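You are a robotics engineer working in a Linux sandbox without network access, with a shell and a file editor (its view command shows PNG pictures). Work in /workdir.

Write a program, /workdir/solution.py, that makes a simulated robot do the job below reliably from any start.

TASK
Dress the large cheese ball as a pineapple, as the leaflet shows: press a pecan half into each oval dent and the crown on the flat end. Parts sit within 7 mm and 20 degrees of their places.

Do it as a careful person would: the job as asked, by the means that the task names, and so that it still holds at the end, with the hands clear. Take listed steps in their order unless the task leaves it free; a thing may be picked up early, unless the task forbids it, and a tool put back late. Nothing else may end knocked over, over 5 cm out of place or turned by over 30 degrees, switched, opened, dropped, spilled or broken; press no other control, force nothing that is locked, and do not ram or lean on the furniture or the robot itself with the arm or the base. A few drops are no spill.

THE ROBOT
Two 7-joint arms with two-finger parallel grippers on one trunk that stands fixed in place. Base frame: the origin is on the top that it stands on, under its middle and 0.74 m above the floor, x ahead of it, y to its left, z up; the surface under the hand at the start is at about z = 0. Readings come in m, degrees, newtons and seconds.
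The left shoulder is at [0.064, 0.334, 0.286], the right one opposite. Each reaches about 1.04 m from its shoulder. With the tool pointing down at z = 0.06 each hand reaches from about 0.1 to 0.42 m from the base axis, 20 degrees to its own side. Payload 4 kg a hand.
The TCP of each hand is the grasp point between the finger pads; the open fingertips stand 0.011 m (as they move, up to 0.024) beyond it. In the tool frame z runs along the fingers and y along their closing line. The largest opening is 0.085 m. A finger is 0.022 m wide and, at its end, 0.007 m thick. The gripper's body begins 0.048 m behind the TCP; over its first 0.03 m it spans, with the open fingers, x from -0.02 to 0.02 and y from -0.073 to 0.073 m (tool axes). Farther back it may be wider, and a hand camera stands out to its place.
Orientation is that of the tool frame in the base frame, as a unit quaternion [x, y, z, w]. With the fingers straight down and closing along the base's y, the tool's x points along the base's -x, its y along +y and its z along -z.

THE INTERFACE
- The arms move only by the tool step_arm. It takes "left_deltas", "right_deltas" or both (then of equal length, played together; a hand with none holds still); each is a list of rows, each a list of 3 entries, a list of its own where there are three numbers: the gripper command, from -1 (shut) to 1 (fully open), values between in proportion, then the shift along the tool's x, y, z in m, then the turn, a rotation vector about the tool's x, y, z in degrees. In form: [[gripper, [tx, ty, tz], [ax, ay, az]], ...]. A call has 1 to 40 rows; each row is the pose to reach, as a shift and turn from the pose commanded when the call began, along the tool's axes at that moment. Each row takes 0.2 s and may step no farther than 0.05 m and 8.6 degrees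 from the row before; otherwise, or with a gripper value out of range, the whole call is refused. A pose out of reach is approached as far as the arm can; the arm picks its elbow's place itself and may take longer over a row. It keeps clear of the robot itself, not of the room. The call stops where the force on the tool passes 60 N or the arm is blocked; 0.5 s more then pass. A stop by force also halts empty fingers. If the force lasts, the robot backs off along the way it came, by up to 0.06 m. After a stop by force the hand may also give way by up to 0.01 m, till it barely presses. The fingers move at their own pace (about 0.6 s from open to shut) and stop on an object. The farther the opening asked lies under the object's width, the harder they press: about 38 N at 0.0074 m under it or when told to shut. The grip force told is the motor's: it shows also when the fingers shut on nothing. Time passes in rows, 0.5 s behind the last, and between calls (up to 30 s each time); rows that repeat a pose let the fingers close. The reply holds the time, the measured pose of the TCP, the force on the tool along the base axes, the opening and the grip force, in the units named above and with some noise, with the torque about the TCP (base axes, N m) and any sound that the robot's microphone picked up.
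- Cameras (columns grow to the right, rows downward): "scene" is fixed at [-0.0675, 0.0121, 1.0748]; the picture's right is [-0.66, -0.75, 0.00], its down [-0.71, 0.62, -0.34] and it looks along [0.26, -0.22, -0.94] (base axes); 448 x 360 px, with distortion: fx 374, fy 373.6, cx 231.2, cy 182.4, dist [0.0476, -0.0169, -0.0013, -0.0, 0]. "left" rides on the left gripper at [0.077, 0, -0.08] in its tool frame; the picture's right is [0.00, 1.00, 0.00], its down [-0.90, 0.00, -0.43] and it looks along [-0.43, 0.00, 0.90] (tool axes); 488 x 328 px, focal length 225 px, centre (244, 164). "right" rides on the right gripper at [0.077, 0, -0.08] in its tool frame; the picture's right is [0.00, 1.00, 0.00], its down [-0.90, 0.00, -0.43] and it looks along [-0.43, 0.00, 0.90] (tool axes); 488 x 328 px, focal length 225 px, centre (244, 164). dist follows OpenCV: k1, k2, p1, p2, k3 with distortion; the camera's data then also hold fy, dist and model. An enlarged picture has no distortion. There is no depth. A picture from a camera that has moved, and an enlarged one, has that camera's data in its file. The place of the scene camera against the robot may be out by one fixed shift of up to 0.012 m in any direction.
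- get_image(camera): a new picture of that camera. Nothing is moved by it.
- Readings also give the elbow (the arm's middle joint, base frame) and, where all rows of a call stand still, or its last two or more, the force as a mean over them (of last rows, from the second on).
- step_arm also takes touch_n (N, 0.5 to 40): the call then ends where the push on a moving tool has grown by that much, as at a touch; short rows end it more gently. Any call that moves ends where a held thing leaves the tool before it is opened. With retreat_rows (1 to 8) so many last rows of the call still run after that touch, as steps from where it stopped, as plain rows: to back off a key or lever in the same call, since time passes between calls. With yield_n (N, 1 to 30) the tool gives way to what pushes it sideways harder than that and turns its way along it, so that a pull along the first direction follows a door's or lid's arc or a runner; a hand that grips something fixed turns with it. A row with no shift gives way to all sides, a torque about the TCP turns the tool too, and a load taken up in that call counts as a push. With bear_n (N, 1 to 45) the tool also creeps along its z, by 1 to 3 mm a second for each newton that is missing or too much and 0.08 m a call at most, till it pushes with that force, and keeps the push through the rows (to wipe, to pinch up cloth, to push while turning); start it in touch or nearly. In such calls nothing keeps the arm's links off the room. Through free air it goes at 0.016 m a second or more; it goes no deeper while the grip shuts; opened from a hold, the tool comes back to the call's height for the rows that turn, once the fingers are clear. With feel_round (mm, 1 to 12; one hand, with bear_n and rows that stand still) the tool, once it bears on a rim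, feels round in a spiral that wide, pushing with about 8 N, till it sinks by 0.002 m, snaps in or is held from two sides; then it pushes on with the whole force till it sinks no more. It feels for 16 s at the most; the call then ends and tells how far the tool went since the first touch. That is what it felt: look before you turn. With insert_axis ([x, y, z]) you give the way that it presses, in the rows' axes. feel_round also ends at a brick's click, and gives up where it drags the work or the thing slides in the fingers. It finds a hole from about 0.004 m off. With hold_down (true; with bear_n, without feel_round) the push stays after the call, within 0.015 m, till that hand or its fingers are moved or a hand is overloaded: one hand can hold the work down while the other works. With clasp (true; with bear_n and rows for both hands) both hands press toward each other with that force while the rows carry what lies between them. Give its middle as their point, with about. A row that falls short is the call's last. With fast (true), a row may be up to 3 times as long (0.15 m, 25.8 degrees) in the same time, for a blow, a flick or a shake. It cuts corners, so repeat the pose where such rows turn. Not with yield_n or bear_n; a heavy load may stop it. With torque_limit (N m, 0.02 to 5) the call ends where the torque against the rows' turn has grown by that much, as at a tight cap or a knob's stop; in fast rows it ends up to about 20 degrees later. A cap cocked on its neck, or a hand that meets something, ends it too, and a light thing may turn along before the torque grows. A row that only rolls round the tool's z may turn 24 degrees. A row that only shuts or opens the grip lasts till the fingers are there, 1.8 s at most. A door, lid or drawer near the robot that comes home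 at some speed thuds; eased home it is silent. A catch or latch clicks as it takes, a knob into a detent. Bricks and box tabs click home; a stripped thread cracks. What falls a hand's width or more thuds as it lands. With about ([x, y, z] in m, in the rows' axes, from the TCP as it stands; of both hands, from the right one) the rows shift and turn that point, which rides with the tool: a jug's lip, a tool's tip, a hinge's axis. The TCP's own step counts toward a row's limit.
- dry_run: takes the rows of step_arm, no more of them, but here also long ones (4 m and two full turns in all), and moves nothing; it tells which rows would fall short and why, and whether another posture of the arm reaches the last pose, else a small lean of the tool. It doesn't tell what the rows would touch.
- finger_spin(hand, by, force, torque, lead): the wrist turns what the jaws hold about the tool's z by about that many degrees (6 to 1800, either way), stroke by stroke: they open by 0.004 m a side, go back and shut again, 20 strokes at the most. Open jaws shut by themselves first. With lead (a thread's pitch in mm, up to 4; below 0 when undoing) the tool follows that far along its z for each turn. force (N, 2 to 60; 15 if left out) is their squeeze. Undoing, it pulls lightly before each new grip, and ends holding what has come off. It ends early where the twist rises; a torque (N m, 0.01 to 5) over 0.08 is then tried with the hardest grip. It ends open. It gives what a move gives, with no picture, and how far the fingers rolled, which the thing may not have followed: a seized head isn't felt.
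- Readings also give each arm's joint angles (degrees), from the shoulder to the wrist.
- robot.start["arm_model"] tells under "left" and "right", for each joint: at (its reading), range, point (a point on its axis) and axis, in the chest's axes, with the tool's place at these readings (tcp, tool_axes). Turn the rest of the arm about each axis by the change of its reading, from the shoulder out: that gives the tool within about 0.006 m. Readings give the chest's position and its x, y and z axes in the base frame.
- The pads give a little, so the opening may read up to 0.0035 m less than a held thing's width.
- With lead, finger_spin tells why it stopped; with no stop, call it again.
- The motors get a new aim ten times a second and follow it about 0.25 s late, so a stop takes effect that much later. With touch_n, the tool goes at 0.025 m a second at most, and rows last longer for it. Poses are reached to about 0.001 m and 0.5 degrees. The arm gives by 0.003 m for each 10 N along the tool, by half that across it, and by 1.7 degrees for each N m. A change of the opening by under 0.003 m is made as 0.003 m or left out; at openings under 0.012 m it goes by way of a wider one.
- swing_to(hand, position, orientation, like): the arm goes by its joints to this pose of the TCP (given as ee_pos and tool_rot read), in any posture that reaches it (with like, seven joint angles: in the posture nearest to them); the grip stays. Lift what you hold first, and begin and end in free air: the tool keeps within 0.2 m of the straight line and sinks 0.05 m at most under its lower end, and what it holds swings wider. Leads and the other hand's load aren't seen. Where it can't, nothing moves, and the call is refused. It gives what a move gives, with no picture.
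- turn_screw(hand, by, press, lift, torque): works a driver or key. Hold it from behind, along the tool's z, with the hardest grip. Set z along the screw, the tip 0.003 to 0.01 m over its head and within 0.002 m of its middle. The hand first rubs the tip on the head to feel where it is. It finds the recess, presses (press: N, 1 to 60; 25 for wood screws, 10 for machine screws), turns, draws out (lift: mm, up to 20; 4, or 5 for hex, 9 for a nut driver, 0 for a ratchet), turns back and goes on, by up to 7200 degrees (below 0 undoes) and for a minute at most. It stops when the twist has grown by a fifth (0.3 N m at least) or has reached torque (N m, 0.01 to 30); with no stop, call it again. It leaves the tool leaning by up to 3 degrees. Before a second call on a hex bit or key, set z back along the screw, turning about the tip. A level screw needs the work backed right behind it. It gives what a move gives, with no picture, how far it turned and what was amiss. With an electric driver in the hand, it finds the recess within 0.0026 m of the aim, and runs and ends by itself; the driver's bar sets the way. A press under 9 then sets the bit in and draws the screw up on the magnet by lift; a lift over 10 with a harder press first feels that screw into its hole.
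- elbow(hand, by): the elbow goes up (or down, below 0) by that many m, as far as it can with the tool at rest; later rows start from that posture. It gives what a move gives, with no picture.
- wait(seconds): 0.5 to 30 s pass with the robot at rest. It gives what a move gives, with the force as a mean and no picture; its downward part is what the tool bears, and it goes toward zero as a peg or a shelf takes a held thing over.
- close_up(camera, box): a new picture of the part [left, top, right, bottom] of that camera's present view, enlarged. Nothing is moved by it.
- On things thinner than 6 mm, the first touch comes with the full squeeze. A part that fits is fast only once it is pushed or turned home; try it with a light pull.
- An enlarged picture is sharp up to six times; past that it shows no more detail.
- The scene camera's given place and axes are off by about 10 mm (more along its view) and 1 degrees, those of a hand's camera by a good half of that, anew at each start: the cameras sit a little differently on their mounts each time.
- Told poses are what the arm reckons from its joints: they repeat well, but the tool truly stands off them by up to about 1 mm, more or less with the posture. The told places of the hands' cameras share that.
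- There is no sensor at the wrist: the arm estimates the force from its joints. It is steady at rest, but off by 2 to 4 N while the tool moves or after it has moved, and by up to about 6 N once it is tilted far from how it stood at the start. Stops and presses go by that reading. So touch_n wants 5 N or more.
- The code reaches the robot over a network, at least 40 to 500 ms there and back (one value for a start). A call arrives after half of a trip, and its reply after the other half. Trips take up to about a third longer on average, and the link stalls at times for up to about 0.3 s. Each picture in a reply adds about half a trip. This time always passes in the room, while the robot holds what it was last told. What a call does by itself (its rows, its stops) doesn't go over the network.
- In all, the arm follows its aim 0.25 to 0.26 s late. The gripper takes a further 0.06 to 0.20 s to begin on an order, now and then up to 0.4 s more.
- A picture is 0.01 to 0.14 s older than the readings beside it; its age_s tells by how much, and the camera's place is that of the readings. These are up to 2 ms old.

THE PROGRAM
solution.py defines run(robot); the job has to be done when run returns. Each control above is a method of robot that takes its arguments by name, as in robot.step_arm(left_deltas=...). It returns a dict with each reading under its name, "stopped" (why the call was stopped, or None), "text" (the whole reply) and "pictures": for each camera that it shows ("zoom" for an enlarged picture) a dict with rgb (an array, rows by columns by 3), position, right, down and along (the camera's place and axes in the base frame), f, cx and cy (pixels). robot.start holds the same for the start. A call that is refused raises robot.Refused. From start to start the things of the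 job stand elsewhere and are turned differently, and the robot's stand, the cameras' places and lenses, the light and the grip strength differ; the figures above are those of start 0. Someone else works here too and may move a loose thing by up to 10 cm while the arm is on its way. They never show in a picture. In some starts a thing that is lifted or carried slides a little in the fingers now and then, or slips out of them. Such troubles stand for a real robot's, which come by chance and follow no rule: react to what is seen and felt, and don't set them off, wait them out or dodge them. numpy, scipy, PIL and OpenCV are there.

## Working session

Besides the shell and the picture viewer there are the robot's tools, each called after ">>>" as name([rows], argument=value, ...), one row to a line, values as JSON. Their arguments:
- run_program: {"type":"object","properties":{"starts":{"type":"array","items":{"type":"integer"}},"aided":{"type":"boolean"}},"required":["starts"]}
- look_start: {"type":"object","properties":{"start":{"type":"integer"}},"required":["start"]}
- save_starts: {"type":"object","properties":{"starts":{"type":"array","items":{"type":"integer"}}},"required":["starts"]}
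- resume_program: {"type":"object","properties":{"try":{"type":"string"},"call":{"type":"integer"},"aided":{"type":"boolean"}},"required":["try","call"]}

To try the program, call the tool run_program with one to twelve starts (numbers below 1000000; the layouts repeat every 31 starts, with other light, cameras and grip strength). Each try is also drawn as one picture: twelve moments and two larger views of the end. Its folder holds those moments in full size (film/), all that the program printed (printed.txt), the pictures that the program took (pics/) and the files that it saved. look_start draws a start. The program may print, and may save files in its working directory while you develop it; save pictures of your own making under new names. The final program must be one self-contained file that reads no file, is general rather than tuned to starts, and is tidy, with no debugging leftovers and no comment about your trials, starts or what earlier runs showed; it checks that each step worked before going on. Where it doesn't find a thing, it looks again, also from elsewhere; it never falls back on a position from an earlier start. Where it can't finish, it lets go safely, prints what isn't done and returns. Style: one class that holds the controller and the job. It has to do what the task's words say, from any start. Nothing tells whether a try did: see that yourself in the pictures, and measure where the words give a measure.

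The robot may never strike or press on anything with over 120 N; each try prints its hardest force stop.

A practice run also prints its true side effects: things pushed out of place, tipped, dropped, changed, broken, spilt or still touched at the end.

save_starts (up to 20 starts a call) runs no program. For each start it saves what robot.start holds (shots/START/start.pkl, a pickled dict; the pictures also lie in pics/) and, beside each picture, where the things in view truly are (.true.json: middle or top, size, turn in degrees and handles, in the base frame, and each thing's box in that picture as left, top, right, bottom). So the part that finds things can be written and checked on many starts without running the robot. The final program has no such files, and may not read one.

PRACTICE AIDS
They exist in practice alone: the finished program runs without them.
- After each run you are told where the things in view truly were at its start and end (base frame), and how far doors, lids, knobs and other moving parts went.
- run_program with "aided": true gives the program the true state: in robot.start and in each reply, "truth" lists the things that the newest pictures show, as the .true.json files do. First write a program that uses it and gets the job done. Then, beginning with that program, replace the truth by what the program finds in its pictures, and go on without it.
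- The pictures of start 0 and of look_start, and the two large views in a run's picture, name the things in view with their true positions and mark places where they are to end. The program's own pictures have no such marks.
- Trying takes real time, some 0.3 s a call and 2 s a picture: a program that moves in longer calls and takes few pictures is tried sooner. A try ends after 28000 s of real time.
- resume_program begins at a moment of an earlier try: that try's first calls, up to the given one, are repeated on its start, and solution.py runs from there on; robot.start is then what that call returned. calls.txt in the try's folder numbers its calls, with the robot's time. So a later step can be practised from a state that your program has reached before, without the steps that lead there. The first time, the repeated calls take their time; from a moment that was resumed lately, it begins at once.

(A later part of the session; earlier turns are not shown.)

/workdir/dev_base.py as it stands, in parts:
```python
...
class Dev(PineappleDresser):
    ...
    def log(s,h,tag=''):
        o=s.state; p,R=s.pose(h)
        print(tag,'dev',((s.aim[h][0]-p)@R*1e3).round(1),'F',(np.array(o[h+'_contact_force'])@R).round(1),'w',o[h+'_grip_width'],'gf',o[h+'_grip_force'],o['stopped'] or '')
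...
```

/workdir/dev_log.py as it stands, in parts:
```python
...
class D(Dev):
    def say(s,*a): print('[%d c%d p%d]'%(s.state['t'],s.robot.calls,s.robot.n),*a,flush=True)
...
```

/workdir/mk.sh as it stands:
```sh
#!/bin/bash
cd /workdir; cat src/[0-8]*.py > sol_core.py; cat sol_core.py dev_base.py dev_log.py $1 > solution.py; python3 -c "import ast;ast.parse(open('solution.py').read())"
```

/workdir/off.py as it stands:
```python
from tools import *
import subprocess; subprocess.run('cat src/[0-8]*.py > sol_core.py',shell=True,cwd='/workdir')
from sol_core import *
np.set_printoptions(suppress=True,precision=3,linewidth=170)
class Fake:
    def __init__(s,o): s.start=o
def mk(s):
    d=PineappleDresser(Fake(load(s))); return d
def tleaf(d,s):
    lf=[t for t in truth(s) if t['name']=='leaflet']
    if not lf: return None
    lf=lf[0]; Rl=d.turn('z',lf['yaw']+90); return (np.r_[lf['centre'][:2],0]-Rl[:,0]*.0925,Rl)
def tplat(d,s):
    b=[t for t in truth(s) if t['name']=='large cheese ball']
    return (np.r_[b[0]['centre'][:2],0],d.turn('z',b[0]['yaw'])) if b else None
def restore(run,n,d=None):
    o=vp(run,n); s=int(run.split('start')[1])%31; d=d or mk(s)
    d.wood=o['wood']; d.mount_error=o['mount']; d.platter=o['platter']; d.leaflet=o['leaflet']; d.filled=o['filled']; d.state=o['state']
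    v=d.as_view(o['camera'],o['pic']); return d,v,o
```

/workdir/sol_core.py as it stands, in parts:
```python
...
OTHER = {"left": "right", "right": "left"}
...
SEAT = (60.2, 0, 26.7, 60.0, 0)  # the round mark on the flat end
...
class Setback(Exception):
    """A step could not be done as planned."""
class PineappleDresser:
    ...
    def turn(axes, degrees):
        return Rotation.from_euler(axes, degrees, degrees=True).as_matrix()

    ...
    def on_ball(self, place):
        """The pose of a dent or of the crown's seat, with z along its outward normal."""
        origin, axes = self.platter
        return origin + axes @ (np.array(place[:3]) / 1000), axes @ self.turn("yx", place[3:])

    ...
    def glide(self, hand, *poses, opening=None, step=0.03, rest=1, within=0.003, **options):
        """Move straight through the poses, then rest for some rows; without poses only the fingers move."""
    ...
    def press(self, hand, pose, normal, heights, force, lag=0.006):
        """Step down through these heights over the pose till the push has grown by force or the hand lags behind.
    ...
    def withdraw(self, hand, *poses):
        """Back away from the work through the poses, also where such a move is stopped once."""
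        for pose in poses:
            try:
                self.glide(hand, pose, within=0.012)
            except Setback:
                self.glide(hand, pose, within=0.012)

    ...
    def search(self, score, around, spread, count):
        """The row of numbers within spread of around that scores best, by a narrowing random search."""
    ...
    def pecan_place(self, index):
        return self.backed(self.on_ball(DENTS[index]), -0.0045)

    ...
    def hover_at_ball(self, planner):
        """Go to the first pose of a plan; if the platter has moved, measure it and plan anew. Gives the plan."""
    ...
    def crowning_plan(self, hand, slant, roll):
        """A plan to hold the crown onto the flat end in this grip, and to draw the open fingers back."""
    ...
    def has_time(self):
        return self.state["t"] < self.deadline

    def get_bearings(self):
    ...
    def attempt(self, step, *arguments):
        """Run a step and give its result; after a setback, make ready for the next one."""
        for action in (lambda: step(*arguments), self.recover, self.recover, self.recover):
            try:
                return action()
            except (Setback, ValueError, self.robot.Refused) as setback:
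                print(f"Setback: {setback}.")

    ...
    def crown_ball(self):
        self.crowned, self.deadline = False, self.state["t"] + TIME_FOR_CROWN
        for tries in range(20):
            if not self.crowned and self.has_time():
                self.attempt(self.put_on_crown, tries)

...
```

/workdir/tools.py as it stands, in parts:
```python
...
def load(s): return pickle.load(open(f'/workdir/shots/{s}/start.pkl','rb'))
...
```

>>> run_program(starts=[28,13,5,10,26,25,21,0,7,9], aided=true)

```text
start 28: the program ran to its end; ended at 994 s after 631 calls; force stops 0; side effects: none; picture: runs/054_start28/film.png
truly, at the start (base frame, m): large cheese ball middle [0.302, -0.063, 0.029], turned 94.0 degrees; pecan half middle [0.388, 0.444, 0.005], turned 170.0 degrees; pecan half middle [0.332, -0.522, 0.005], turned -15.0 degrees; pecan half middle [0.182, 0.203, 0.013], turned -87.0 degrees; pecan half middle [0.29, -0.28, 0.009], turned -179.0 degrees; pecan half middle [0.235, 0.326, 0.013], turned 170.0 degrees; pecan half middle [0.344, -0.399, 0.013], turned 76.0 degrees; pecan half middle [0.325, 0.31, 0.013], turned -61.0 degrees; pecan half middle [0.447, -0.099, 0.005], turned 72.0 degrees; pecan half middle [0.45, 0.118, 0.005], turned -115.0 degrees; pecan half middle [0.24, -0.429, 0.013], turned -136.0 degrees; pecan half middle [0.197, 0.154, 0.009], turned 95.0 degrees; pecan half middle [0.118, -0.194, 0.005], turned -78.0 degrees; pecan half middle [0.392, 0.278, 0.005], turned -100.0 degrees; pecan half middle [0.432, -0.285, 0.005], turned -47.0 degrees; pineapple crown middle [0.428, -0.353, 0.05], turned -11.0 degrees
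truly, at the end (base frame, m): large cheese ball middle [0.303, -0.064, 0.029], turned 94.0 degrees; pecan half middle [0.252, -0.095, 0.045], turned 93.0 degrees; pecan half middle [0.389, -0.131, 0.015], turned 82.0 degrees; pecan half middle [0.184, 0.206, 0.013], turned -87.0 degrees; pecan half middle [0.29, -0.28, 0.009], turned -179.0 degrees; pecan half middle [0.235, 0.327, 0.013], turned 170.0 degrees; pecan half middle [0.344, -0.399, 0.013], turned 76.0 degrees; pecan half middle [0.329, 0.315, 0.013], turned -64.0 degrees; pecan half middle [0.447, -0.099, 0.005], turned 72.0 degrees; pecan half middle [0.45, 0.118, 0.005], turned -115.0 degrees; pecan half middle [0.24, -0.429, 0.013], turned -136.0 degrees; pecan half middle [0.14, 0.081, 0.005], turned 0.0 degrees; pecan half middle [0.256, -0.138, 0.042], turned -79.0 degrees; pecan half middle [0.357, -0.087, 0.045], turned -84.0 degrees; pecan half middle [0.432, -0.285, 0.005], turned -47.0 degrees; pineapple crown middle [0.294, 0.051, 0.032], turned 41.0 degrees

start 13: the program ran to its end; ended at 890 s after 728 calls; force stops 0; side effects: none; picture: runs/054_start13/film.png
truly, at the start (base frame, m): large cheese ball middle [0.326, -0.184, 0.029], turned -145.0 degrees; pecan half middle [0.224, 0.013, 0.005], turned -96.0 degrees; pecan half middle [0.684, -0.318, 0.005], turned 87.0 degrees; pecan half middle [0.304, 0.079, 0.005], turned -12.0 degrees; pecan half middle [0.522, -0.351, 0.013], turned -60.0 degrees; pecan half middle [0.175, -0.012, 0.005], turned 11.0 degrees; pecan half middle [0.365, -0.397, 0.005], turned -118.0 degrees; pecan half middle [-0.098, 0.107, 0.005], turned 176.0 degrees; pecan half middle [0.415, -0.556, 0.005], turned 123.0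 degrees; pecan half middle [0.269, 0.184, 0.005], turned -174.0 degrees; pecan half middle [0.336, -0.439, 0.005], turned -154.0 degrees; pecan half middle [0.055, -0.122, 0.005], turned -126.0 degrees; pecan half middle [0.453, -0.513, 0.005], turned -152.0 degrees; pecan half middle [0.042, 0.167, 0.013], turned -176.0 degrees; pecan half middle [0.597, -0.228, 0.005], turned -11.0 degrees; pineapple crown middle [0.679, -0.164, 0.05], turned 127.0 degrees
truly, at the end (base frame, m): large cheese ball middle [0.326, -0.184, 0.029], turned -145.0 degrees; pecan half middle [0.224, 0.013, 0.005], turned -96.0 degrees; pecan half middle [0.553, -0.229, 0.005], turned -80.0 degrees; pecan half middle [0.522, -0.351, 0.013], turned -60.0 degrees; pecan half middle [0.175, -0.012, 0.005], turned 11.0 degrees; pecan half middle [0.365, -0.397, 0.005], turned -118.0 degrees; pecan half middle [-0.098, 0.107, 0.005], turned 176.0 degrees; pecan half middle [0.396, -0.233, 0.013], turned -133.0 degrees; pecan half middle [0.269, 0.184, 0.005], turned -174.0 degrees; pecan half middle [0.336, -0.439, 0.005], turned -154.0 degrees; pecan half middle [0.055, -0.122, 0.005], turned -126.0 degrees; pecan half middle [0.042, 0.167, 0.013], turned -176.0 degrees; pecan half middle [0.415, -0.186, 0.042], turned 41.0 degrees; pineapple crown middle [0.242, -0.244, 0.049], turned 67.0 degrees; pecan board middle [0.52, -0.334, 0.004], turned -46.0 degrees; pecan board middle [0.092, 0.106, 0.004], turned -45.0 degrees

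start 5: the program ran to its end; ended at 852 s after 800 calls; force stops 0; side effects: none; picture: runs/054_start5/film.png
truly, at the start (base frame, m): large cheese ball middle [0.191, 0.047, 0.029], turned -88.0 degrees; pecan half middle [0.397, 0.115, 0.005], turned 16.0 degrees; pecan half middle [0.275, -0.314, 0.013], turned 171.0 degrees; pecan half middle [0.317, 0.323, 0.013], turned -179.0 degrees; pecan half middle [0.315, -0.233, 0.009], turned 11.0 degrees; pecan half middle [0.27, 0.48, 0.013], turned 152.0 degrees; pecan half middle [0.374, -0.342, 0.005], turned 9.0 degrees; pecan half middle [0.398, 0.067, 0.005], turned -23.0 degrees; pecan half middle [0.357, -0.045, 0.005], turned -118.0 degrees; pecan half middle [0.233, 0.443, 0.013], turned 178.0 degrees; pecan half middle [0.395, -0.11, 0.005], turned 6.0 degrees; pecan half middle [0.348, 0.18, 0.005], turned -99.0 degrees; pecan half middle [0.174, -0.291, 0.013], turned 14.0 degrees; pecan half middle [0.315, 0.438, 0.013], turned 1.0 degrees; pecan half middle [0.382, -0.226, 0.005], turned 88.0 degrees; pineapple crown middle [0.265, -0.459, 0.05], turned 65.0 degrees
truly, at the end (base frame, m): large cheese ball middle [0.191, 0.048, 0.029], turned -88.0 degrees; pecan half middle [0.397, 0.115, 0.005], turned 16.0 degrees; pecan half middle [0.103, 0.07, 0.015], turned -90.0 degrees; pecan half middle [0.317, 0.323, 0.013], turned -179.0 degrees; pecan half middle [0.27, 0.076, 0.013], turned -84.0 degrees; pecan half middle [0.113, 0.102, 0.017], turned 95.0 degrees; pecan half middle [0.398, 0.067, 0.005], turned -23.0 degrees; pecan half middle [0.357, -0.045, 0.005], turned -118.0 degrees; pecan half middle [0.395, -0.11, 0.005], turned 6.0 degrees; pecan half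 middle [0.348, 0.18, 0.005], turned -99.0 degrees; pecan half middle [0.174, -0.291, 0.013], turned 14.0 degrees; pecan half middle [0.29, 0.126, 0.005], turned 87.0 degrees; pineapple crown middle [0.199, -0.067, 0.032], turned 6.0 degrees; pecan board middle [0.225, -0.271, 0.004], turned -89.0 degrees; leaflet middle [0.578, -0.001, 0.133], turned -88.0 degrees

start 10: the program ran to its end; ended at 1008 s after 924 calls; force stops 0; side effects: none; picture: runs/054_start10/film.png
truly, at the start (base frame, m): large cheese ball middle [0.361, -0.084, 0.029], turned -46.0 degrees; pecan half middle [0.708, -0.132, 0.005], turned 125.0 degrees; pecan half middle [0.284, -0.23, 0.005], turned -95.0 degrees; pecan half middle [0.321, -0.49, 0.005], turned 110.0 degrees; pecan half middle [0.277, 0.179, 0.005], turned -38.0 degrees; pecan half middle [0.37, -0.469, 0.005], turned 127.0 degrees; pecan half middle [0.13, -0.156, 0.005], turned 63.0 degrees; pecan half middle [0.612, -0.461, 0.009], turned 50.0 degrees; pecan half middle [0.082, -0.04, 0.005], turned 146.0 degrees; pecan half middle [0.731, -0.286, 0.005], turned -161.0 degrees; pecan half middle [0.05, 0.181, 0.013], turned 160.0 degrees; pecan half middle [0.594, -0.308, 0.013], turned -15.0 degrees; pecan half middle [0.15, 0.032, 0.013], turned -5.0 degrees; pecan half middle [0.236, -0.37, 0.005], turned -71.0 degrees; pineapple crown middle [0.617, -0.234, 0.05], turned -167.0 degrees; leaflet middle [0.524, 0.064, 0.133], turned -46.0 degrees
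truly, at the end (base frame, m): large cheese ball middle [0.359, -0.083, 0.029], turned -47.0 degrees; pecan half middle [0.708, -0.132, 0.005], turned 125.0 degrees; pecan half middle [0.284, -0.23, 0.005], turned -95.0 degrees; pecan half middle [0.321, -0.49, 0.005], turned 110.0 degrees; pecan half middle [0.403, -0.013, 0.013], turned -31.0 degrees; pecan half middle [0.37, -0.469, 0.005], turned 127.0 degrees; pecan half middle [0.181, -0.241, 0.005], turned 1.0 degrees; pecan half middle [0.612, -0.461, 0.009], turned 50.0 degrees; pecan half middle [0.082, -0.04, 0.005], turned 146.0 degrees; pecan half middle [0.731, -0.286, 0.005], turned -161.0 degrees; pecan half middle [0.05, 0.181, 0.013], turned 160.0 degrees; pecan half middle [0.594, -0.308, 0.013], turned -15.0 degrees; pecan half middle [0.15, 0.032, 0.013], turned -5.0 degrees; pecan half middle [0.236, -0.37, 0.005], turned -71.0 degrees; pineapple crown middle [0.428, -0.159, 0.05], turned -178.0 degrees; leaflet middle [0.524, 0.064, 0.133], turned -46.0 degrees

start 26: the program ran to its end; ended at 813 s after 640 calls; force stops 0; side effects: none; picture: runs/054_start26/film.png
truly, at the start (base frame, m): large cheese ball middle [0.272, -0.049, 0.029], turned 15.0 degrees; pecan half middle [0.429, 0.201, 0.005], turned -79.0 degrees; pecan half middle [0.319, -0.409, 0.013], turned 9.0 degrees; pecan half middle [0.491, 0.134, 0.005], turned -170.0 degrees; pecan half middle [0.417, -0.319, 0.005], turned -128.0 degrees; pecan half middle [0.272, 0.152, 0.013], turned 162.0 degrees; pecan half middle [0.36, -0.453, 0.013], turned -143.0 degrees; pecan half middle [0.384, 0.209, 0.013], turned 77.0 degrees; pecan half middle [0.551, -0.328, 0.005], turned -126.0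 degrees; pecan half middle [0.179, 0.318, 0.005], turned -51.0 degrees; pecan half middle [0.47, -0.373, 0.005], turned -158.0 degrees; pecan half middle [0.512, -0.131, 0.005], turned 149.0 degrees; pecan half middle [0.391, -0.233, 0.005], turned 161.0 degrees; pecan half middle [0.345, 0.251, 0.013], turned -126.0 degrees; pecan half middle [0.47, -0.48, 0.005], turned 70.0 degrees; pineapple crown middle [0.615, -0.425, 0.05], turned -8.0 degrees
truly, at the end (base frame, m): large cheese ball middle [0.271, -0.048, 0.029], turned 16.0 degrees; pecan half middle [0.223, -0.156, 0.018], turned -177.0 degrees; pecan half middle [0.319, -0.409, 0.013], turned 9.0 degrees; pecan half middle [0.491, 0.134, 0.005], turned -170.0 degrees; pecan half middle [0.417, -0.319, 0.005], turned -128.0 degrees; pecan half middle [0.272, 0.152, 0.013], turned 162.0 degrees; pecan half middle [0.222, 0.029, 0.015], turned 17.0 degrees; pecan half middle [0.384, 0.209, 0.013], turned 77.0 degrees; pecan half middle [0.159, 0.042, 0.005], turned -156.0 degrees; pecan half middle [0.179, 0.318, 0.005], turned -51.0 degrees; pecan half middle [0.47, -0.373, 0.005], turned -158.0 degrees; pecan half middle [0.512, -0.131, 0.005], turned 149.0 degrees; pecan half middle [0.391, -0.233, 0.005], turned 161.0 degrees; pecan half middle [0.345, 0.251, 0.013], turned -126.0 degrees; pecan half middle [0.273, -0.139, 0.015], turned 13.0 degrees; pineapple crown middle [0.368, -0.021, 0.053], turned -50.0 degrees

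start 25: the program ran to its end; ended at 768 s after 590 calls; force stops 0; side effects: none; picture: runs/054_start25/film.png
truly, at the start (base frame, m): large cheese ball middle [0.3, -0.149, 0.029], turned -99.0 degrees; pecan half middle [0.282, 0.09, 0.013], turned 87.0 degrees; pecan half middle [0.339, 0.097, 0.013], turned 58.0 degrees; pecan half middle [0.454, -0.268, 0.005], turned 102.0 degrees; pecan half middle [0.412, 0.078, 0.005], turned -16.0 degrees; pecan half middle [0.444, -0.479, 0.005], turned -114.0 degrees; pecan half middle [0.074, -0.109, 0.005], turned 40.0 degrees; pecan half middle [0.456, -0.405, 0.005], turned 4.0 degrees; pecan half middle [0.271, 0.314, 0.005], turned 133.0 degrees; pecan half middle [0.339, -0.37, 0.005], turned -172.0 degrees; pecan half middle [0.469, 0.154, 0.005], turned 63.0 degrees; pecan half middle [0.285, -0.5, 0.013], turned -57.0 degrees; pecan half middle [0.134, 0.25, 0.005], turned -79.0 degrees; pecan half middle [0.499, -0.577, 0.005], turned 95.0 degrees; pineapple crown middle [0.531, -0.436, 0.05], turned -137.0 degrees; leaflet middle [0.586, -0.16, 0.133], turned -90.0 degrees
truly, at the end (base frame, m): large cheese ball middle [0.297, -0.144, 0.029], turned -101.0 degrees; pecan half middle [0.282, 0.09, 0.013], turned 87.0 degrees; pecan half middle [0.203, -0.582, 0.005], turned -68.0 degrees; pecan half middle [0.235, -0.063, 0.013], turned -112.0 degrees; pecan half middle [0.448, -0.27, 0.005], turned 103.0 degrees; pecan half middle [0.391, -0.078, 0.015], turned 93.0 degrees; pecan half middle [0.444, -0.479, 0.005], turned -114.0 degrees; pecan half middle [0.074, -0.109, 0.005], turned 40.0 degrees; pecan half middle [0.456, -0.405, 0.005], turned 4.0 degrees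; pecan half middle [0.271, 0.314, 0.005], turned 133.0 degrees; pecan half middle [0.339, -0.37, 0.005], turned -172.0 degrees; pecan half middle [0.215, -0.104, 0.015], turned -116.0 degrees; pecan half middle [0.285, -0.5, 0.013], turned -57.0 degrees; pecan half middle [0.134, 0.25, 0.005], turned -79.0 degrees; pineapple crown middle [0.28, -0.244, 0.052], turned 33.0 degrees; pecan board middle [0.327, -0.497, 0.004], turned -88.0 degrees

start 21: the program ran to its end; ended at 890 s after 616 calls; force stops 0; side effects: none; picture: runs/054_start21/film.png
truly, at the start (base frame, m): large cheese ball middle [0.344, -0.152, 0.029], turned -93.0 degrees; pecan half middle [0.136, -0.121, 0.005], turned 143.0 degrees; pecan half middle [0.201, 0.128, 0.013], turned -120.0 degrees; pecan half middle [0.346, -0.417, 0.013], turned 97.0 degrees; pecan half middle [0.21, 0.289, 0.009], turned 98.0 degrees; pecan half middle [0.182, -0.355, 0.005], turned 32.0 degrees; pecan half middle [0.517, 0.121, 0.005], turned 15.0 degrees; pecan half middle [0.321, -0.55, 0.013], turned -21.0 degrees; pecan half middle [0.141, -0.181, 0.005], turned 26.0 degrees; pecan half middle [0.356, -0.5, 0.013], turned -132.0 degrees; pecan half middle [0.127, -0.051, 0.005], turned -85.0 degrees; pecan half middle [0.345, 0.328, 0.005], turned 147.0 degrees; pecan half middle [0.415, -0.393, 0.005], turned 166.0 degrees; pineapple crown middle [0.579, -0.482, 0.05], turned -143.0 degrees; leaflet middle [0.577, -0.193, 0.133], turned -89.0 degrees; pecan board middle [0.29, -0.48, 0.004], turned -90.0 degrees
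truly, at the end (base frame, m): large cheese ball middle [0.346, -0.149, 0.029], turned -92.0 degrees; pecan half middle [0.136, -0.121, 0.005], turned 143.0 degrees; pecan half middle [0.261, 0.141, 0.013], turned -115.0 degrees; pecan half middle [0.339, 0.279, 0.005], turned 90.0 degrees; pecan half middle [0.182, -0.355, 0.005], turned 32.0 degrees; pecan half middle [0.296, -0.076, 0.041], turned 82.0 degrees; pecan half middle [0.399, -0.123, 0.046], turned 86.0 degrees; pecan half middle [0.141, -0.181, 0.005], turned 26.0 degrees; pecan half middle [0.424, -0.081, 0.013], turned 99.0 degrees; pecan half middle [0.127, -0.051, 0.005], turned -85.0 degrees; pecan half middle [0.294, -0.121, 0.045], turned 89.0 degrees; pecan half middle [0.415, -0.393, 0.005], turned 166.0 degrees; pineapple crown middle [0.34, -0.252, 0.049], turned 28.0 degrees; pecan board middle [0.29, -0.48, 0.004], turned -90.0 degrees; leaflet middle [0.577, -0.193, 0.133], turned -89.0 degrees

start 0: the program ran to its end; ended at 924 s after 722 calls; force stops 0; side effects: none; picture: runs/054_start0/film.png
truly, at the start (base frame, m): large cheese ball middle [0.361, -0.223, 0.029], turned -92.0 degrees; pecan half middle [0.399, -0.002, 0.005], turned -148.0 degrees; pecan half middle [0.337, -0.458, 0.013], turned 23.0 degrees; pecan half middle [0.371, 0.065, 0.009], turned -85.0 degrees; pecan half middle [0.166, -0.213, 0.005], turned -157.0 degrees; pecan half middle [0.448, 0.013, 0.005], turned 107.0 degrees; pecan half middle [0.503, -0.594, 0.005], turned -155.0 degrees; pecan half middle [0.415, 0.065, 0.005], turned 32.0 degrees; pecan half middle [0.504, -0.276, 0.005], turned -28.0 degrees; pecan half middle [0.359, 0.248, 0.005], turned 56.0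 degrees; pecan half middle [0.5, -0.023, 0.005], turned 40.0 degrees; pecan half middle [0.188, -0.01, 0.005], turned 31.0 degrees; pecan half middle [0.37, -0.524, 0.013], turned -26.0 degrees; pineapple crown middle [0.498, -0.497, 0.05], turned 180.0 degrees; pecan board middle [0.344, -0.548, 0.004], turned -99.0 degrees; leaflet middle [0.636, -0.21, 0.133], turned -90.0 degrees
truly, at the end (base frame, m): large cheese ball middle [0.362, -0.221, 0.029], turned -92.0 degrees; pecan half middle [0.399, -0.002, 0.005], turned -148.0 degrees; pecan half middle [0.337, -0.458, 0.013], turned 23.0 degrees; pecan half middle [0.219, -0.081, 0.005], turned -45.0 degrees; pecan half middle [0.166, -0.213, 0.005], turned -157.0 degrees; pecan half middle [0.448, 0.013, 0.005], turned 107.0 degrees; pecan half middle [0.45, -0.199, 0.015], turned -88.0 degrees; pecan half middle [0.44, -0.158, 0.013], turned -80.0 degrees; pecan half middle [0.504, -0.276, 0.005], turned -28.0 degrees; pecan half middle [0.276, -0.193, 0.015], turned -96.0 degrees; pecan half middle [0.5, -0.023, 0.005], turned 40.0 degrees; pecan half middle [0.188, -0.536, 0.005], turned -35.0 degrees; pecan half middle [0.289, -0.15, 0.013], turned -103.0 degrees; pecan half middle [0.429, -0.445, 0.008], turned 41.0 degrees; pineapple crown middle [0.357, -0.323, 0.051], turned -176.0 degrees; pecan board middle [0.344, -0.548, 0.004], turned -99.0 degrees

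start 7: the program ran to its end; ended at 865 s after 591 calls; force stops 0; side effects: none; picture: runs/054_start7/film.png
truly, at the start (base frame, m): large cheese ball middle [0.349, -0.163, 0.029], turned -92.0 degrees; pecan half middle [0.276, 0.054, 0.005], turned -166.0 degrees; pecan half middle [0.305, -0.439, 0.013], turned 132.0 degrees; pecan half middle [0.216, 0.265, 0.011], turned 68.0 degrees; pecan half middle [0.115, -0.519, 0.005], turned 35.0 degrees; pecan half middle [0.375, 0.169, 0.005], turned -169.0 degrees; pecan half middle [0.202, -0.298, 0.005], turned -137.0 degrees; pecan half middle [0.122, -0.088, 0.005], turned 76.0 degrees; pecan half middle [0.224, -0.565, 0.013], turned -7.0 degrees; pecan half middle [0.436, 0.052, 0.005], turned 96.0 degrees; pecan half middle [0.342, -0.532, 0.013], turned -66.0 degrees; pecan half middle [0.229, 0.18, 0.013], turned 70.0 degrees; pecan half middle [0.243, -0.638, 0.005], turned 17.0 degrees; pecan half middle [0.271, 0.253, 0.013], turned 171.0 degrees; pecan half middle [0.426, -0.458, 0.005], turned 149.0 degrees; pineapple crown middle [0.446, -0.564, 0.05], turned -98.0 degrees
truly, at the end (base frame, m): large cheese ball middle [0.349, -0.161, 0.029], turned -92.0 degrees; pecan half middle [0.276, 0.054, 0.005], turned -166.0 degrees; pecan half middle [0.305, -0.439, 0.013], turned 132.0 degrees; pecan half middle [0.271, -0.084, 0.015], turned 78.0 degrees; pecan half middle [0.115, -0.519, 0.005], turned 35.0 degrees; pecan half middle [0.27, -0.135, 0.013], turned 85.0 degrees; pecan half middle [0.202, -0.298, 0.005], turned -137.0 degrees; pecan half middle [0.12, -0.088, 0.005], turned 76.0 degrees; pecan half middle [0.224, -0.565, 0.013], turned -7.0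 degrees; pecan half middle [0.433, -0.096, 0.015], turned 100.0 degrees; pecan half middle [0.437, -0.138, 0.015], turned -78.0 degrees; pecan half middle [0.229, 0.18, 0.013], turned 70.0 degrees; pecan half middle [0.243, -0.638, 0.005], turned 17.0 degrees; pecan half middle [0.271, 0.252, 0.013], turned 171.0 degrees; pineapple crown middle [0.348, -0.285, 0.036], turned -163.0 degrees; pecan board middle [0.29, -0.48, 0.004], turned -90.0 degrees

start 9: the program ran to its end; ended at 926 s after 697 calls; force stops 0; side effects: none; picture: runs/054_start9/film.png
truly, at the start (base frame, m): large cheese ball middle [0.275, -0.21, 0.029], turned -90.0 degrees; pecan half middle [0.113, -0.148, 0.005], turned 123.0 degrees; pecan half middle [0.058, -0.533, 0.005], turned -80.0 degrees; pecan half middle [0.119, -0.202, 0.005], turned 125.0 degrees; pecan half middle [0.258, -0.618, 0.011], turned -137.0 degrees; pecan half middle [0.344, 0.048, 0.005], turned 76.0 degrees; pecan half middle [0.132, -0.577, 0.005], turned 143.0 degrees; pecan half middle [0.079, 0.191, 0.005], turned -92.0 degrees; pecan half middle [-0.02, -0.307, 0.005], turned -64.0 degrees; pecan half middle [0.051, -0.152, 0.005], turned 89.0 degrees; pecan half middle [0.289, -0.681, 0.005], turned 25.0 degrees; pecan half middle [0.249, 0.06, 0.013], turned -146.0 degrees; pecan half middle [0.047, -0.205, 0.005], turned 161.0 degrees; pecan half middle [0.462, 0.037, 0.005], turned 8.0 degrees; pecan half middle [0.184, -0.452, 0.013], turned 79.0 degrees; pineapple crown middle [0.391, -0.575, 0.05], turned 20.0 degrees
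truly, at the end (base frame, m): large cheese ball middle [0.276, -0.209, 0.029], turned -89.0 degrees; pecan half middle [0.113, -0.148, 0.005], turned 123.0 degrees; pecan half middle [0.058, -0.533, 0.005], turned -80.0 degrees; pecan half middle [0.119, -0.202, 0.005], turned 125.0 degrees; pecan half middle [0.111, -0.565, 0.005], turned -132.0 degrees; pecan half middle [0.344, 0.048, 0.005], turned 76.0 degrees; pecan half middle [0.13, -0.581, 0.005], turned 158.0 degrees; pecan half middle [0.079, 0.191, 0.005], turned -92.0 degrees; pecan half middle [-0.02, -0.307, 0.005], turned -64.0 degrees; pecan half middle [0.351, -0.139, 0.013], turned 102.0 degrees; pecan half middle [0.363, -0.18, 0.015], turned 107.0 degrees; pecan half middle [0.249, 0.06, 0.013], turned -146.0 degrees; pecan half middle [0.194, -0.137, 0.015], turned 78.0 degrees; pecan half middle [0.191, -0.185, 0.015], turned 83.0 degrees; pecan half middle [0.184, -0.451, 0.013], turned 79.0 degrees; pineapple crown middle [0.278, -0.329, 0.036], turned -29.0 degrees
```

```bash
cd /workdir; sort -k3 -n /tmp/mem.txt | tail -1; cat > mon.py <<'E'
import sys,re,glob
for f in sorted(glob.glob('runs/%s_*/log.txt'%sys.argv[1])):
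    print('##',f); state=None; prev=''; seq=''
    for l in open(f):
        l=l.rstrip()
        if 'PRESS_CROWN' in l: seq+=' P'+l.split()[-1]
        if 'CROWN O' in l and not seq.endswith(('+','-')): seq+='+' if 'ON' in l.split('CROWN')[1] else '-'
        m=re.search(r' ([Ox?]{4}) ball',l)
        if m:
            s=m.group(1)
            if state is None: state=list(s); print('  start',s)
            ch=[i for i in range(4) if state[i]=='O' and s[i]=='x']
            for i in range(4):
                if s[i]=='O' or i in ch: state[i]=s[i]
            if ch: seq+='(lost %d)'%len(ch); print('   <',re.sub(r'\s+',' ',prev)[:130]); print('   >',re.sub(r'\s+',' ',l)[:130])
            prev=l
    print('  ',seq)
E
python3 mon.py 054
```

```text
Mem:            3984        1423        2246          13         604        2561
## runs/054_start0/log.txt
  start OOOO
   < [545 c352 p104] mon P [ 0.6 -0.4 50.7] OOOO ball [0.361, -0.222] -93.0 crown tilt 60 F [-1.8 -1.6 4.9] w 0.0515
   > [547 c355 p106] mon P [ 0.4 -0.3 50.3] xxxx ball [0.361, -0.222] -93.0 crown tilt 60 F [-2.5 -1.1 8. ] w 0.0515
   - P0(lost 4)+ P0+ P60- P14- P0
## runs/054_start10/log.txt
  start x???
   - P60- P90+ P60+ P60+ P60- P90+ P60+ P60- P102
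## runs/054_start13/log.txt
  start xOOO
   < [621 c429 p176] mon P [-7.1 0.3 58.5] xO?O ball [0.327, -0.184] -144.0 crown tilt 61 F [-1.1 -1. -1.4] w 0.0535
   > [623 c432 p178] mon P [-6.9 0.4 57.8] xOxO ball [0.327, -0.184] -145.0 crown tilt 60 F [-2.2 -0.5 2. ] w 0.0535
   < [659 c467 p198] mon P [-6.2 0.6 77.4] x?O? ball [0.327, -0.184] -145.0 crown tilt 61 F [-1.3 0.6 2.1] w 0.0535
   > [661 c470 p200] mon P [-6.3 -0.3 71.6] x?x? ball [0.327, -0.184] -145.0 crown tilt 61 F [-1.1 -0.1 1.3] w 0.0535
   < [678 c497 p218] mon P [-6.3 0.3 77.7] x?O? ball [0.327, -0.184] -145.0 crown tilt 60 F [-0.9 -1.2 1.3] w 0.0703
   > [679 c500 p220] mon P [-62.5 0.2 110. ] x?x? ball [0.327, -0.184] -145.0 crown tilt 60 F [-0.5 -0.5 0.7] w 0.0703
   < [709 c525 p234] mon P [-6.3 -0.1 77.5] x?OO ball [0.327, -0.184] -145.0 crown tilt 62 F [-2.6 -0.6 0.3] w 0.0531
   > [710 c528 p236] mon P [-6. 0.7 71.2] x?xO ball [0.327, -0.184] -145.0 crown tilt 62 F [-1.1 -1. 1. ] w 0.0531
   < [728 c555 p254] mon P [-6.2 0.1 77.4] x?OO ball [0.327, -0.185] -144.0 crown tilt 60 F [-0.7 -1.8 -1.6] w 0.07
   > [729 c558 p256] mon P [-62.9 0.5 109.5] x?x? ball [0.327, -0.185] -144.0 crown tilt 60 F [-2. -0.3 1.7] w 0.07
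   < [760 c584 p270] mon P [-6.1 0.2 77.1] x?O? ball [0.327, -0.185] -144.0 crown tilt 60 F [-1.2 -1.1 -1.2] w 0.0531
   > [761 c587 p272] mon P [-5.3 0.2 71.4] x?x? ball [0.327, -0.185] -144.0 crown tilt 60 F [-1.6 -1.5 -1. ] w 0.0531
   < [774 c608 p286] mon P [-6.3 0.1 77.2] x?OO ball [0.327, -0.184] -145.0 crown tilt 60 F [-0.7 -1.2 -0. ] w 0.07
   > [776 c611 p288] mon P [-62.7 -0.3 110. ] x?x? ball [0.327, -0.184] -145.0 crown tilt 60 F [-2.6 -1.2 0.8] w 0.0703
   < [806 c637 p302] mon P [-5.4 -0.3 77.5] x?O? ball [0.327, -0.184] -145.0 crown tilt 61 F [ 0.3 -1.3 0.4] w 0.0535
   > [808 c640 p304] mon P [-5.8 0.2 71.1] x?x? ball [0.327, -0.184] -145.0 crown tilt 61 F [ 0.7 -2.1 1.4] w 0.0535
   < [821 c661 p318] mon P [-5.8 -0.3 77.4] x?O? ball [0.326, -0.184] -145.0 crown tilt 60 F [-1.3 -0.2 0.7] w 0.0703
   > [823 c664 p320] mon P [-62.3 0. 110.2] x?x? ball [0.326, -0.184] -145.0 crown tilt 60 F [-1.4 0.6 1. ] w 0.0703
   < [853 c690 p334] mon P [-5.8 0.1 77.5] x?OO ball [0.326, -0.184] -145.0 crown tilt 61 F [ 0.1 -1.3 -1. ] w 0.0525
   > [855 c693 p336] mon P [-6. -0.1 71.2] x?xO ball [0.326, -0.184] -145.0 crown tilt 61 F [-1. -2.4 -0.5] w 0.0525
   < [868 c714 p350] mon P [-6. -0.1 77.7] x?OO ball [0.326, -0.184] -145.0 crown tilt 60 F [-0.3 -2.2 2. ] w 0.0709
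   > [870 c717 p352] mon P [-62.8 0.3 110. ] x?x? ball [0.326, -0.184] -145.0 crown tilt 60 F [ 0. -0.8 0.1] w 0.0709
   - P60+ P75- P90(lost 1)+ P60(lost 1)(lost 1)+ P60(lost 1)(lost 1)+ P60(lost 1)(lost 1)+ P60(lost 1)(lost 1)+ P60(lost 1)(lost 1)+
## runs/054_start21/log.txt
  start OOOO
   < [496 c283 p84] mon P [-0.4 0.3 52.2] OOOO ball [0.345, -0.152] -93.0 crown tilt 58 F [-1.1 0.8 -2.5] w 0.0531
   > [498 c286 p86] mon P [ 0. 0.9 51.8] OOxO ball [0.347, -0.152] -92.0 crown tilt 60 F [-1.3 1.7 0.4] w 0.0531
   - P0(lost 1)- P0+ P60+ P60+ P0
## runs/054_start25/log.txt
  start OOOO
   < [702 c514 p206] mon P [-6.4 2.5 60.7] OOOO ball [0.298, -0.144] -100.0 crown tilt 60 F [-1.3 0.8 3.2] w 0.0522
   > [704 c517 p208] mon P [-6.5 2.3 60.6] xxxx ball [0.298, -0.144] -100.0 crown tilt 60 F [-0.7 2.6 6.8] w 0.0522
   - P0- P14 P14 P14 P14- P45+ P75(lost 4)- P90
## runs/054_start26/log.txt
  start OOOO
   < [706 c540 p215] mon P [ 2.5 -0.3 51.2] OOOO ball [0.272, -0.048] 16.0 crown tilt 60 F [-0. 1. 7.3] w 0.053
   > [708 c543 p217] mon P [ 2.1 0.1 50.8] xx?x ball [0.271, -0.048] 16.0 crown tilt 60 F [0.1 0.9 7.4] w 0.071
   - P14+ P60+ P45- P14(lost 3)- P14
## runs/054_start28/log.txt
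  start OOOO
   < [582 c310 p100] mon P [ 2.5 -1.1 50.5] OOOO ball [0.303, -0.063] 94.0 crown tilt 60 F [-1.6 -0.9 9.5] w 0.0528
   > [585 c313 p102] mon P [ 1.9 -0.7 49.7] OOOx ball [0.302, -0.064] 94.0 crown tilt 60 F [-0.7 -0. 9.4] w 0.0703
   - P14(lost 1)- P14+ P60+ P45+ P45
## runs/054_start5/log.txt
  start OOOO
   < [455 c329 p131] mon P [-5.8 1.9 64.4] OOOO ball [0.191, 0.047] -88.0 crown tilt 60 F [0.2 0.9 0.1] w 0.0532
   > [456 c332 p133] mon P [-6.3 1.3 64. ] OOOx ball [0.191, 0.046] -89.0 crown tilt 60 F [0.8 0.3 2.3] w 0.0532
   < [555 c451 p207] mon P [-6.3 1. 62.4] OOOx ball [0.191, 0.047] -88.0 crown tilt 65 F [-0.3 1.2 4. ] w 0.0528
   > [557 c454 p209] mon P [-6.8 1.9 61.8] xx?x ball [0.191, 0.047] -88.0 crown tilt 62 F [-4.8 -0. 7.1] w 0.0528
   < [612 c509 p241] mon P [-5.7 1.9 62.4] xx?x ball [0.191, 0.047] -88.0 crown tilt 58 F [-0.8 1.5 -2.2] w 0.0536
   > [613 c512 p243] mon P [-6.4 1.8 61.4] xxxx ball [0.192, 0.047] -88.0 crown tilt 58 F [-0.4 2.4 1.3] w 0.0536
   - P60+ P60(lost 1)+ P60+ P60(lost 2)- P75(lost 1)- P60+ P45+ P45+ P45
## runs/054_start7/log.txt
  start OOOO
   < [466 c280 p90] mon P [-0.4 0.4 51.2] OOOO ball [0.349, -0.163] -92.0 crown tilt 60 F [3. 0.5 1.2] w 0.0528
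   > [468 c283 p92] mon P [ 0.1 0. 50.7] OOOx ball [0.349, -0.163] -92.0 crown tilt 60 F [4.9 0.8 3.5] w 0.0528
   < [598 c387 p142] mon P [ 0.8 -0.1 50.5] OOOx ball [0.348, -0.162] -93.0 crown tilt 60 F [ 2.8 -0.8 9.2] w 0.0531
   > [601 c390 p144] mon P [ 1.4 0.7 49.7] Oxxx ball [0.348, -0.162] -93.0 crown tilt 60 F [4.2 0.9 8.4] w 0.0708
   < [601 c390 p144] mon P [ 1.4 0.7 49.7] Oxxx ball [0.348, -0.162] -93.0 crown tilt 60 F [4.2 0.9 8.4] w 0.0708
   > [604 c393 p146] mon P [ 1.2 0.7 65.9] xxxx ball [0.348, -0.162] -93.0 crown tilt 92 F [3. 0.8 1.7] w 0.0708
   - P0(lost 1)- P7(lost 2)(lost 1)- P0- P14
## runs/054_start9/log.txt
  start OOOO
   < [737 c490 p186] mon P [-0.1 0.4 51.2] OOOO ball [0.274, -0.21] -92.0 crown tilt 60 F [2.2 2.1 3.6] w 0.0532
   > [738 c493 p188] mon P [-0.2 -0.2 50.3] xxxx ball [0.274, -0.21] -91.0 crown tilt 60 F [2.4 1.2 8.2] w 0.0532
   - P0- P0- P0(lost 4)- P0- P14
```

```bash
cd /workdir && cat > mon2.py <<'E'
import sys,re,glob,numpy as np
for f in sorted(glob.glob('runs/%s_*/log.txt'%sys.argv[1])):
    print('##',f[9:-8]); state=None; cur=None
    def flush(res):
        global cur
        if cur and len(cur['F'])>4:
            F=np.array(cur['F']); F0=np.median(F[1:5],0); s=''
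            for x,w,lost in zip(F-F0,cur['w'],cur['lost']):
                if x[2]>1.2 or lost: s+=' %s%.0f(%.0f)%s'%('o' if w>.06 else '',x[2],np.hypot(*x[:2]),'*'*lost)
            print('  ',cur['n'],'P'+cur['slant'],res,s)
        cur=None
    for l in open(f):
        if 'PRESS_CROWN' in l: flush('?'); cur=dict(slant=l.split()[-1],F=[],w=[],lost=[],n=state.count('O'))
        if 'CROWN O' in l: flush('+' if 'ON' in l.split('CROWN')[1] else '-')
        m=re.search(r'mon (\S+) .* ([Ox?]{4}) ball.* F \[(.*)\] w (\S+)',l.replace('mon start','mon start x'))
        if m:
            s=m.group(2)
            if state is None: state=list(s)
            ch=[i for i in range(4) if state[i]=='O' and s[i]=='x']
            for i in range(4):
                if s[i]=='O' or i in ch: state[i]=s[i]
            if cur and m.group(1)=='P': cur['F'].append([float(x) for x in m.group(3).split()]); cur['w'].append(float(m.group(4))); cur['lost'].append(len(ch) if 'start13' not in f else 0)
    flush('?')
E
python3 mon2.py 054; grep -h Setback runs/054*/log.txt | sed 's/[0-9.]\+/N/g' | cut -c1-110 | sort | uniq -c | sort -rn
```

```text
## start0
   4 P0 +  6(0) 2(1) 5(1)**** 6(1) 10(2) o10(2)
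   0 P0 +  2(1) 2(2) 4(2) 8(3) o7(1)
   0 P60 -  2(1) 1(4) 3(1) 7(1)
   0 P14 -  4(1) 6(2) 8(4) o7(3)
   0 P0 ?  2(3) 6(2) 7(2) o8(1)
## start10
   0 P60 -  5(1)
   0 P90 +  3(2) 5(2)
   0 P60 +  2(0) 3(0) 4(2)
   0 P60 +  2(2) 3(2) 4(2)
   0 P60 -  2(1) 1(1) 2(1) 4(2)
   0 P90 +  3(2) 4(0) 5(2)
   0 P60 +  2(2) 4(2) 3(1) 3(1) 5(2)
   0 P60 -  2(1) 4(1)
   0 P102 ?  2(1) 4(4)
## start13
   3 P60 +  2(0) 3(1) 2(2) 2(2) 3(2) 4(4)
   3 P75 -  2(0) 4(1)
   3 P90 +  4(1)
   2 P60 +  1(1) 3(1) 4(1)
   3 P60 +  2(3) 2(1) 5(3)
   2 P60 +  4(1) o2(0)
   2 P60 +  2(0) 4(1)
   3 P60 +  4(2) o2(1)
## start21
   4 P0 -  4(1)* 5(2) 6(1) o8(2)
   3 P0 +  5(1) 6(1) o6(1)
   3 P60 +  5(1)
   3 P60 +  2(1) 3(1) 5(1)
   3 P0 ?  4(1) 4(1) 7(2) o9(2)
## start25
   4 P0 -  2(2) 4(2) 3(1) 4(1) 7(1) o7(2)
   4 P45 +  1(2) 3(2) 7(1)
   4 P75 -  1(1) 2(2) 6(3)****
   0 P90 ?  3(1)
## start26
   4 P14 +  2(2) 4(1) 4(1) 7(2) o7(1)
   4 P60 +  1(0) 3(1) 5(2)
   4 P45 -  3(1) 4(2) 5(1)
   4 P14 -  2(1) 4(2) 6(3) o6(3)***
   1 P14 ?  1(1) 3(1) 4(2) 6(2) o6(2)
## start28
   4 P14 -  3(1) 4(0) 6(1) o6(0)*
   3 P14 +  1(2) 2(2) 5(2) 3(2) 6(1) o6(1)
   3 P60 +  2(3) 3(3) 4(2) 4(2) o2(0)
   3 P45 +  2(2) 2(1) 3(1) 5(2) o2(2)
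   3 P45 ?  3(0) 5(2)
## start5
   4 P60 +  3(0) 4(1)
   4 P60 +  2(0)* 5(2)
   3 P60 +  6(2)
   3 P60 -  1(2) 3(2) 6(6)**
   1 P75 -  2(0)* 3(0) 3(1) 4(2)
   0 P60 +  2(0) 3(0) 4(2)
   0 P45 +  1(1) 1(1) 3(1) 4(1)
   0 P45 +  3(2) 5(2)
   0 P45 ?  1(1) 4(0)
## start7
   4 P0 -  1(0) 2(1)* 4(0) 5(1) 8(2) o11(2)
   3 P7 -  2(1) 5(2) 6(2) o6(1)** o-1(1)*
   0 P0 -  2(0) 2(2) 2(1) 1(1) 4(1) 7(2) o8(0)
   0 P14 ?  5(1) 5(1) 8(2) o9(1)
## start9
   4 P0 -  4(2) 7(2) o9(3)
   4 P0 -  2(2) 2(1) 3(1) 6(3) 9(3) o10(2)
   4 P0 -  2(1) 7(2)**** o6(1)
   0 P0 -  4(3) 4(2) 6(1) 11(3) o12(2)
   0 P14 ?  4(0) 6(1) 10(1) o9(1)
      6 Setback: the fingers closed on nothingN
      4 Setback: that place on the ball is out of reachN
      3 Setback: it is not under the handN
      2 Setback: it slipped out of the fingersN
      1 Setback: the pecan does not stickN
      1 Setback: the pecan does not lie well in its dentN
      1 Setback: nowhere to park the left armN
      1 Setback: its shape is not seen clearlyN
```

```bash
cd /workdir && python3 - <<'E'
from off import *
import glob
# find a picture with the leaflet large
best=None
for f in sorted(glob.glob('runs/053_start26/v0[01]*.pkl')+glob.glob('runs/053_start5/v0[0-4]*.pkl')):
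    o=pickle.load(open(f,'rb'))
    L=[t for t in o['truth'] or [] if t['name']=='leaflet']
    if L and o['point'] is None:
        b=L[0].get('box'); 
        if b:
            a=(b[2]-b[0])*(b[3]-b[1])
            if best is None or a>best[0]: best=(a,f)
print(best)
E
ls pics v | head -40
```

```text
None
pics:

v:
G.pkl
L.pkl
a.png
b.png
chk.npy
fl0.npy
fl1.npy
insp.pkl
leaf.npy
o0.txt
o1.txt
plat.npy
r0.txt
r1.txt
rim.npy
scenes0.png
scenes1.png
scenes2.png
```

```bash
cd /workdir
cat > dev11.py <<'E'
class E(D):
    keep=False
    def fill_dents(s):
        for index in (0,10,11,12,13):
            for _ in range(8):
                if index not in s.filled and s.has_time(): s.attempt(s.fill_dent,index)
            s.mon('placed%d'%index)
    def mon(s,tag):
        T=[]
        for cam in ('scene',s.active,OTHER[s.active]):
            s.robot.get_image(camera=cam); T+=s.robot.truth or []
        b=[t for t in T if t['name']=='large cheese ball']; out='????'
        if b:
            out=''
            b=b[0]; keep=s.platter; s.platter=(np.r_[b['centre'][:2],0],s.turn('z',b['yaw']))
            P=np.array([t['centre'] for t in T if t['name']=='pecan half']).reshape(-1,3)
            for i in (10,11,12,13):
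                c,R=s.pecan_place(i); e=np.linalg.norm(P-c,axis=1).min() if len(P) else 1
                low=[p for p in P if p[2]<.035 and abs((p-c)@s.platter[1][:,0])<.02 and np.linalg.norm((p-c)[:2])<.07]
                out+='O' if e<.008 else ('x' if low else '?')
            s.platter=keep; out+=' ball %s %s'%(b['centre'][:2],b['yaw'])
        s.say('      mon',tag,out)
    def crowning_ways(s,any_grip=False):
        return {w:c for w,c in super().crowning_ways(True).items() if w[1]>20}
    def crown_grips(s,pose): return [g for g in super().crown_grips(pose) if g['slant']>20]
    k=0
    def press_crown(self):
        hand, grip = self.held["hand"], self.held["grip"]
        _, before, tool, _, clear = self.hover_at_ball(lambda: self.crowning_plan(hand, grip["slant"], grip["roll"]))["poses"]
        self.k+=1; v=(self.k+int(self.robot.start['left_ee_pos'][0]*1e4))%3
        self.mon('before'); self.say('PRESS_CROWN variant',v,'slant',grip['slant'])
        seat = self.on_ball(SEAT); normal = seat[1][:, 2]
        self.glide(hand, before)
        if not self.press(hand, tool, normal, np.r_[.009,.006,.004,.003,np.arange(.0024,-.0091,-.0006)], 2.3):
            raise Setback("the crown did not meet the flat end")
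        self.held, self.crown = None, (seat[0] + 0.059 * normal, seat[1])
        further = self.aim[hand][0] + [-.002*normal, 0*normal, -.001*normal+.001*tool[1][:,2]][v], tool[1]
        self.glide(hand, further, opening=0.07, step=0.001, rest=3, within=0.012)
        self.glide(hand, before, step=0.003, within=0.012)
        self.withdraw(hand, clear); self.mon('after')
    def crown_error(s):
        s.say('CROWN ON' if super().crown_error()<.02 else 'CROWN OFF'); return np.inf
def run(robot):
    so=sys.stdout; sys.stdout=open('log.txt','w'); t0=time.time(); d=E(robot); d.deadline=520
    global TIME_FOR_CROWN
    TIME_FOR_CROWN=520
    try:
        d.get_bearings(); d.attempt(d.calibrate); d.fill_dents()
        for k in range(6):
            if 0 in d.filled: d.attempt(d.firm_up,0); d.mon('tap')
        d.crown_ball()
    except Exception: traceback.print_exc(file=sys.stdout); traceback.print_exc(file=so)
    d.say('end real',time.time()-t0,'cpu',time.process_time()); sys.stdout.close(); sys.stdout=so
E
./mk.sh dev11.py
```

```text
(no output)
```

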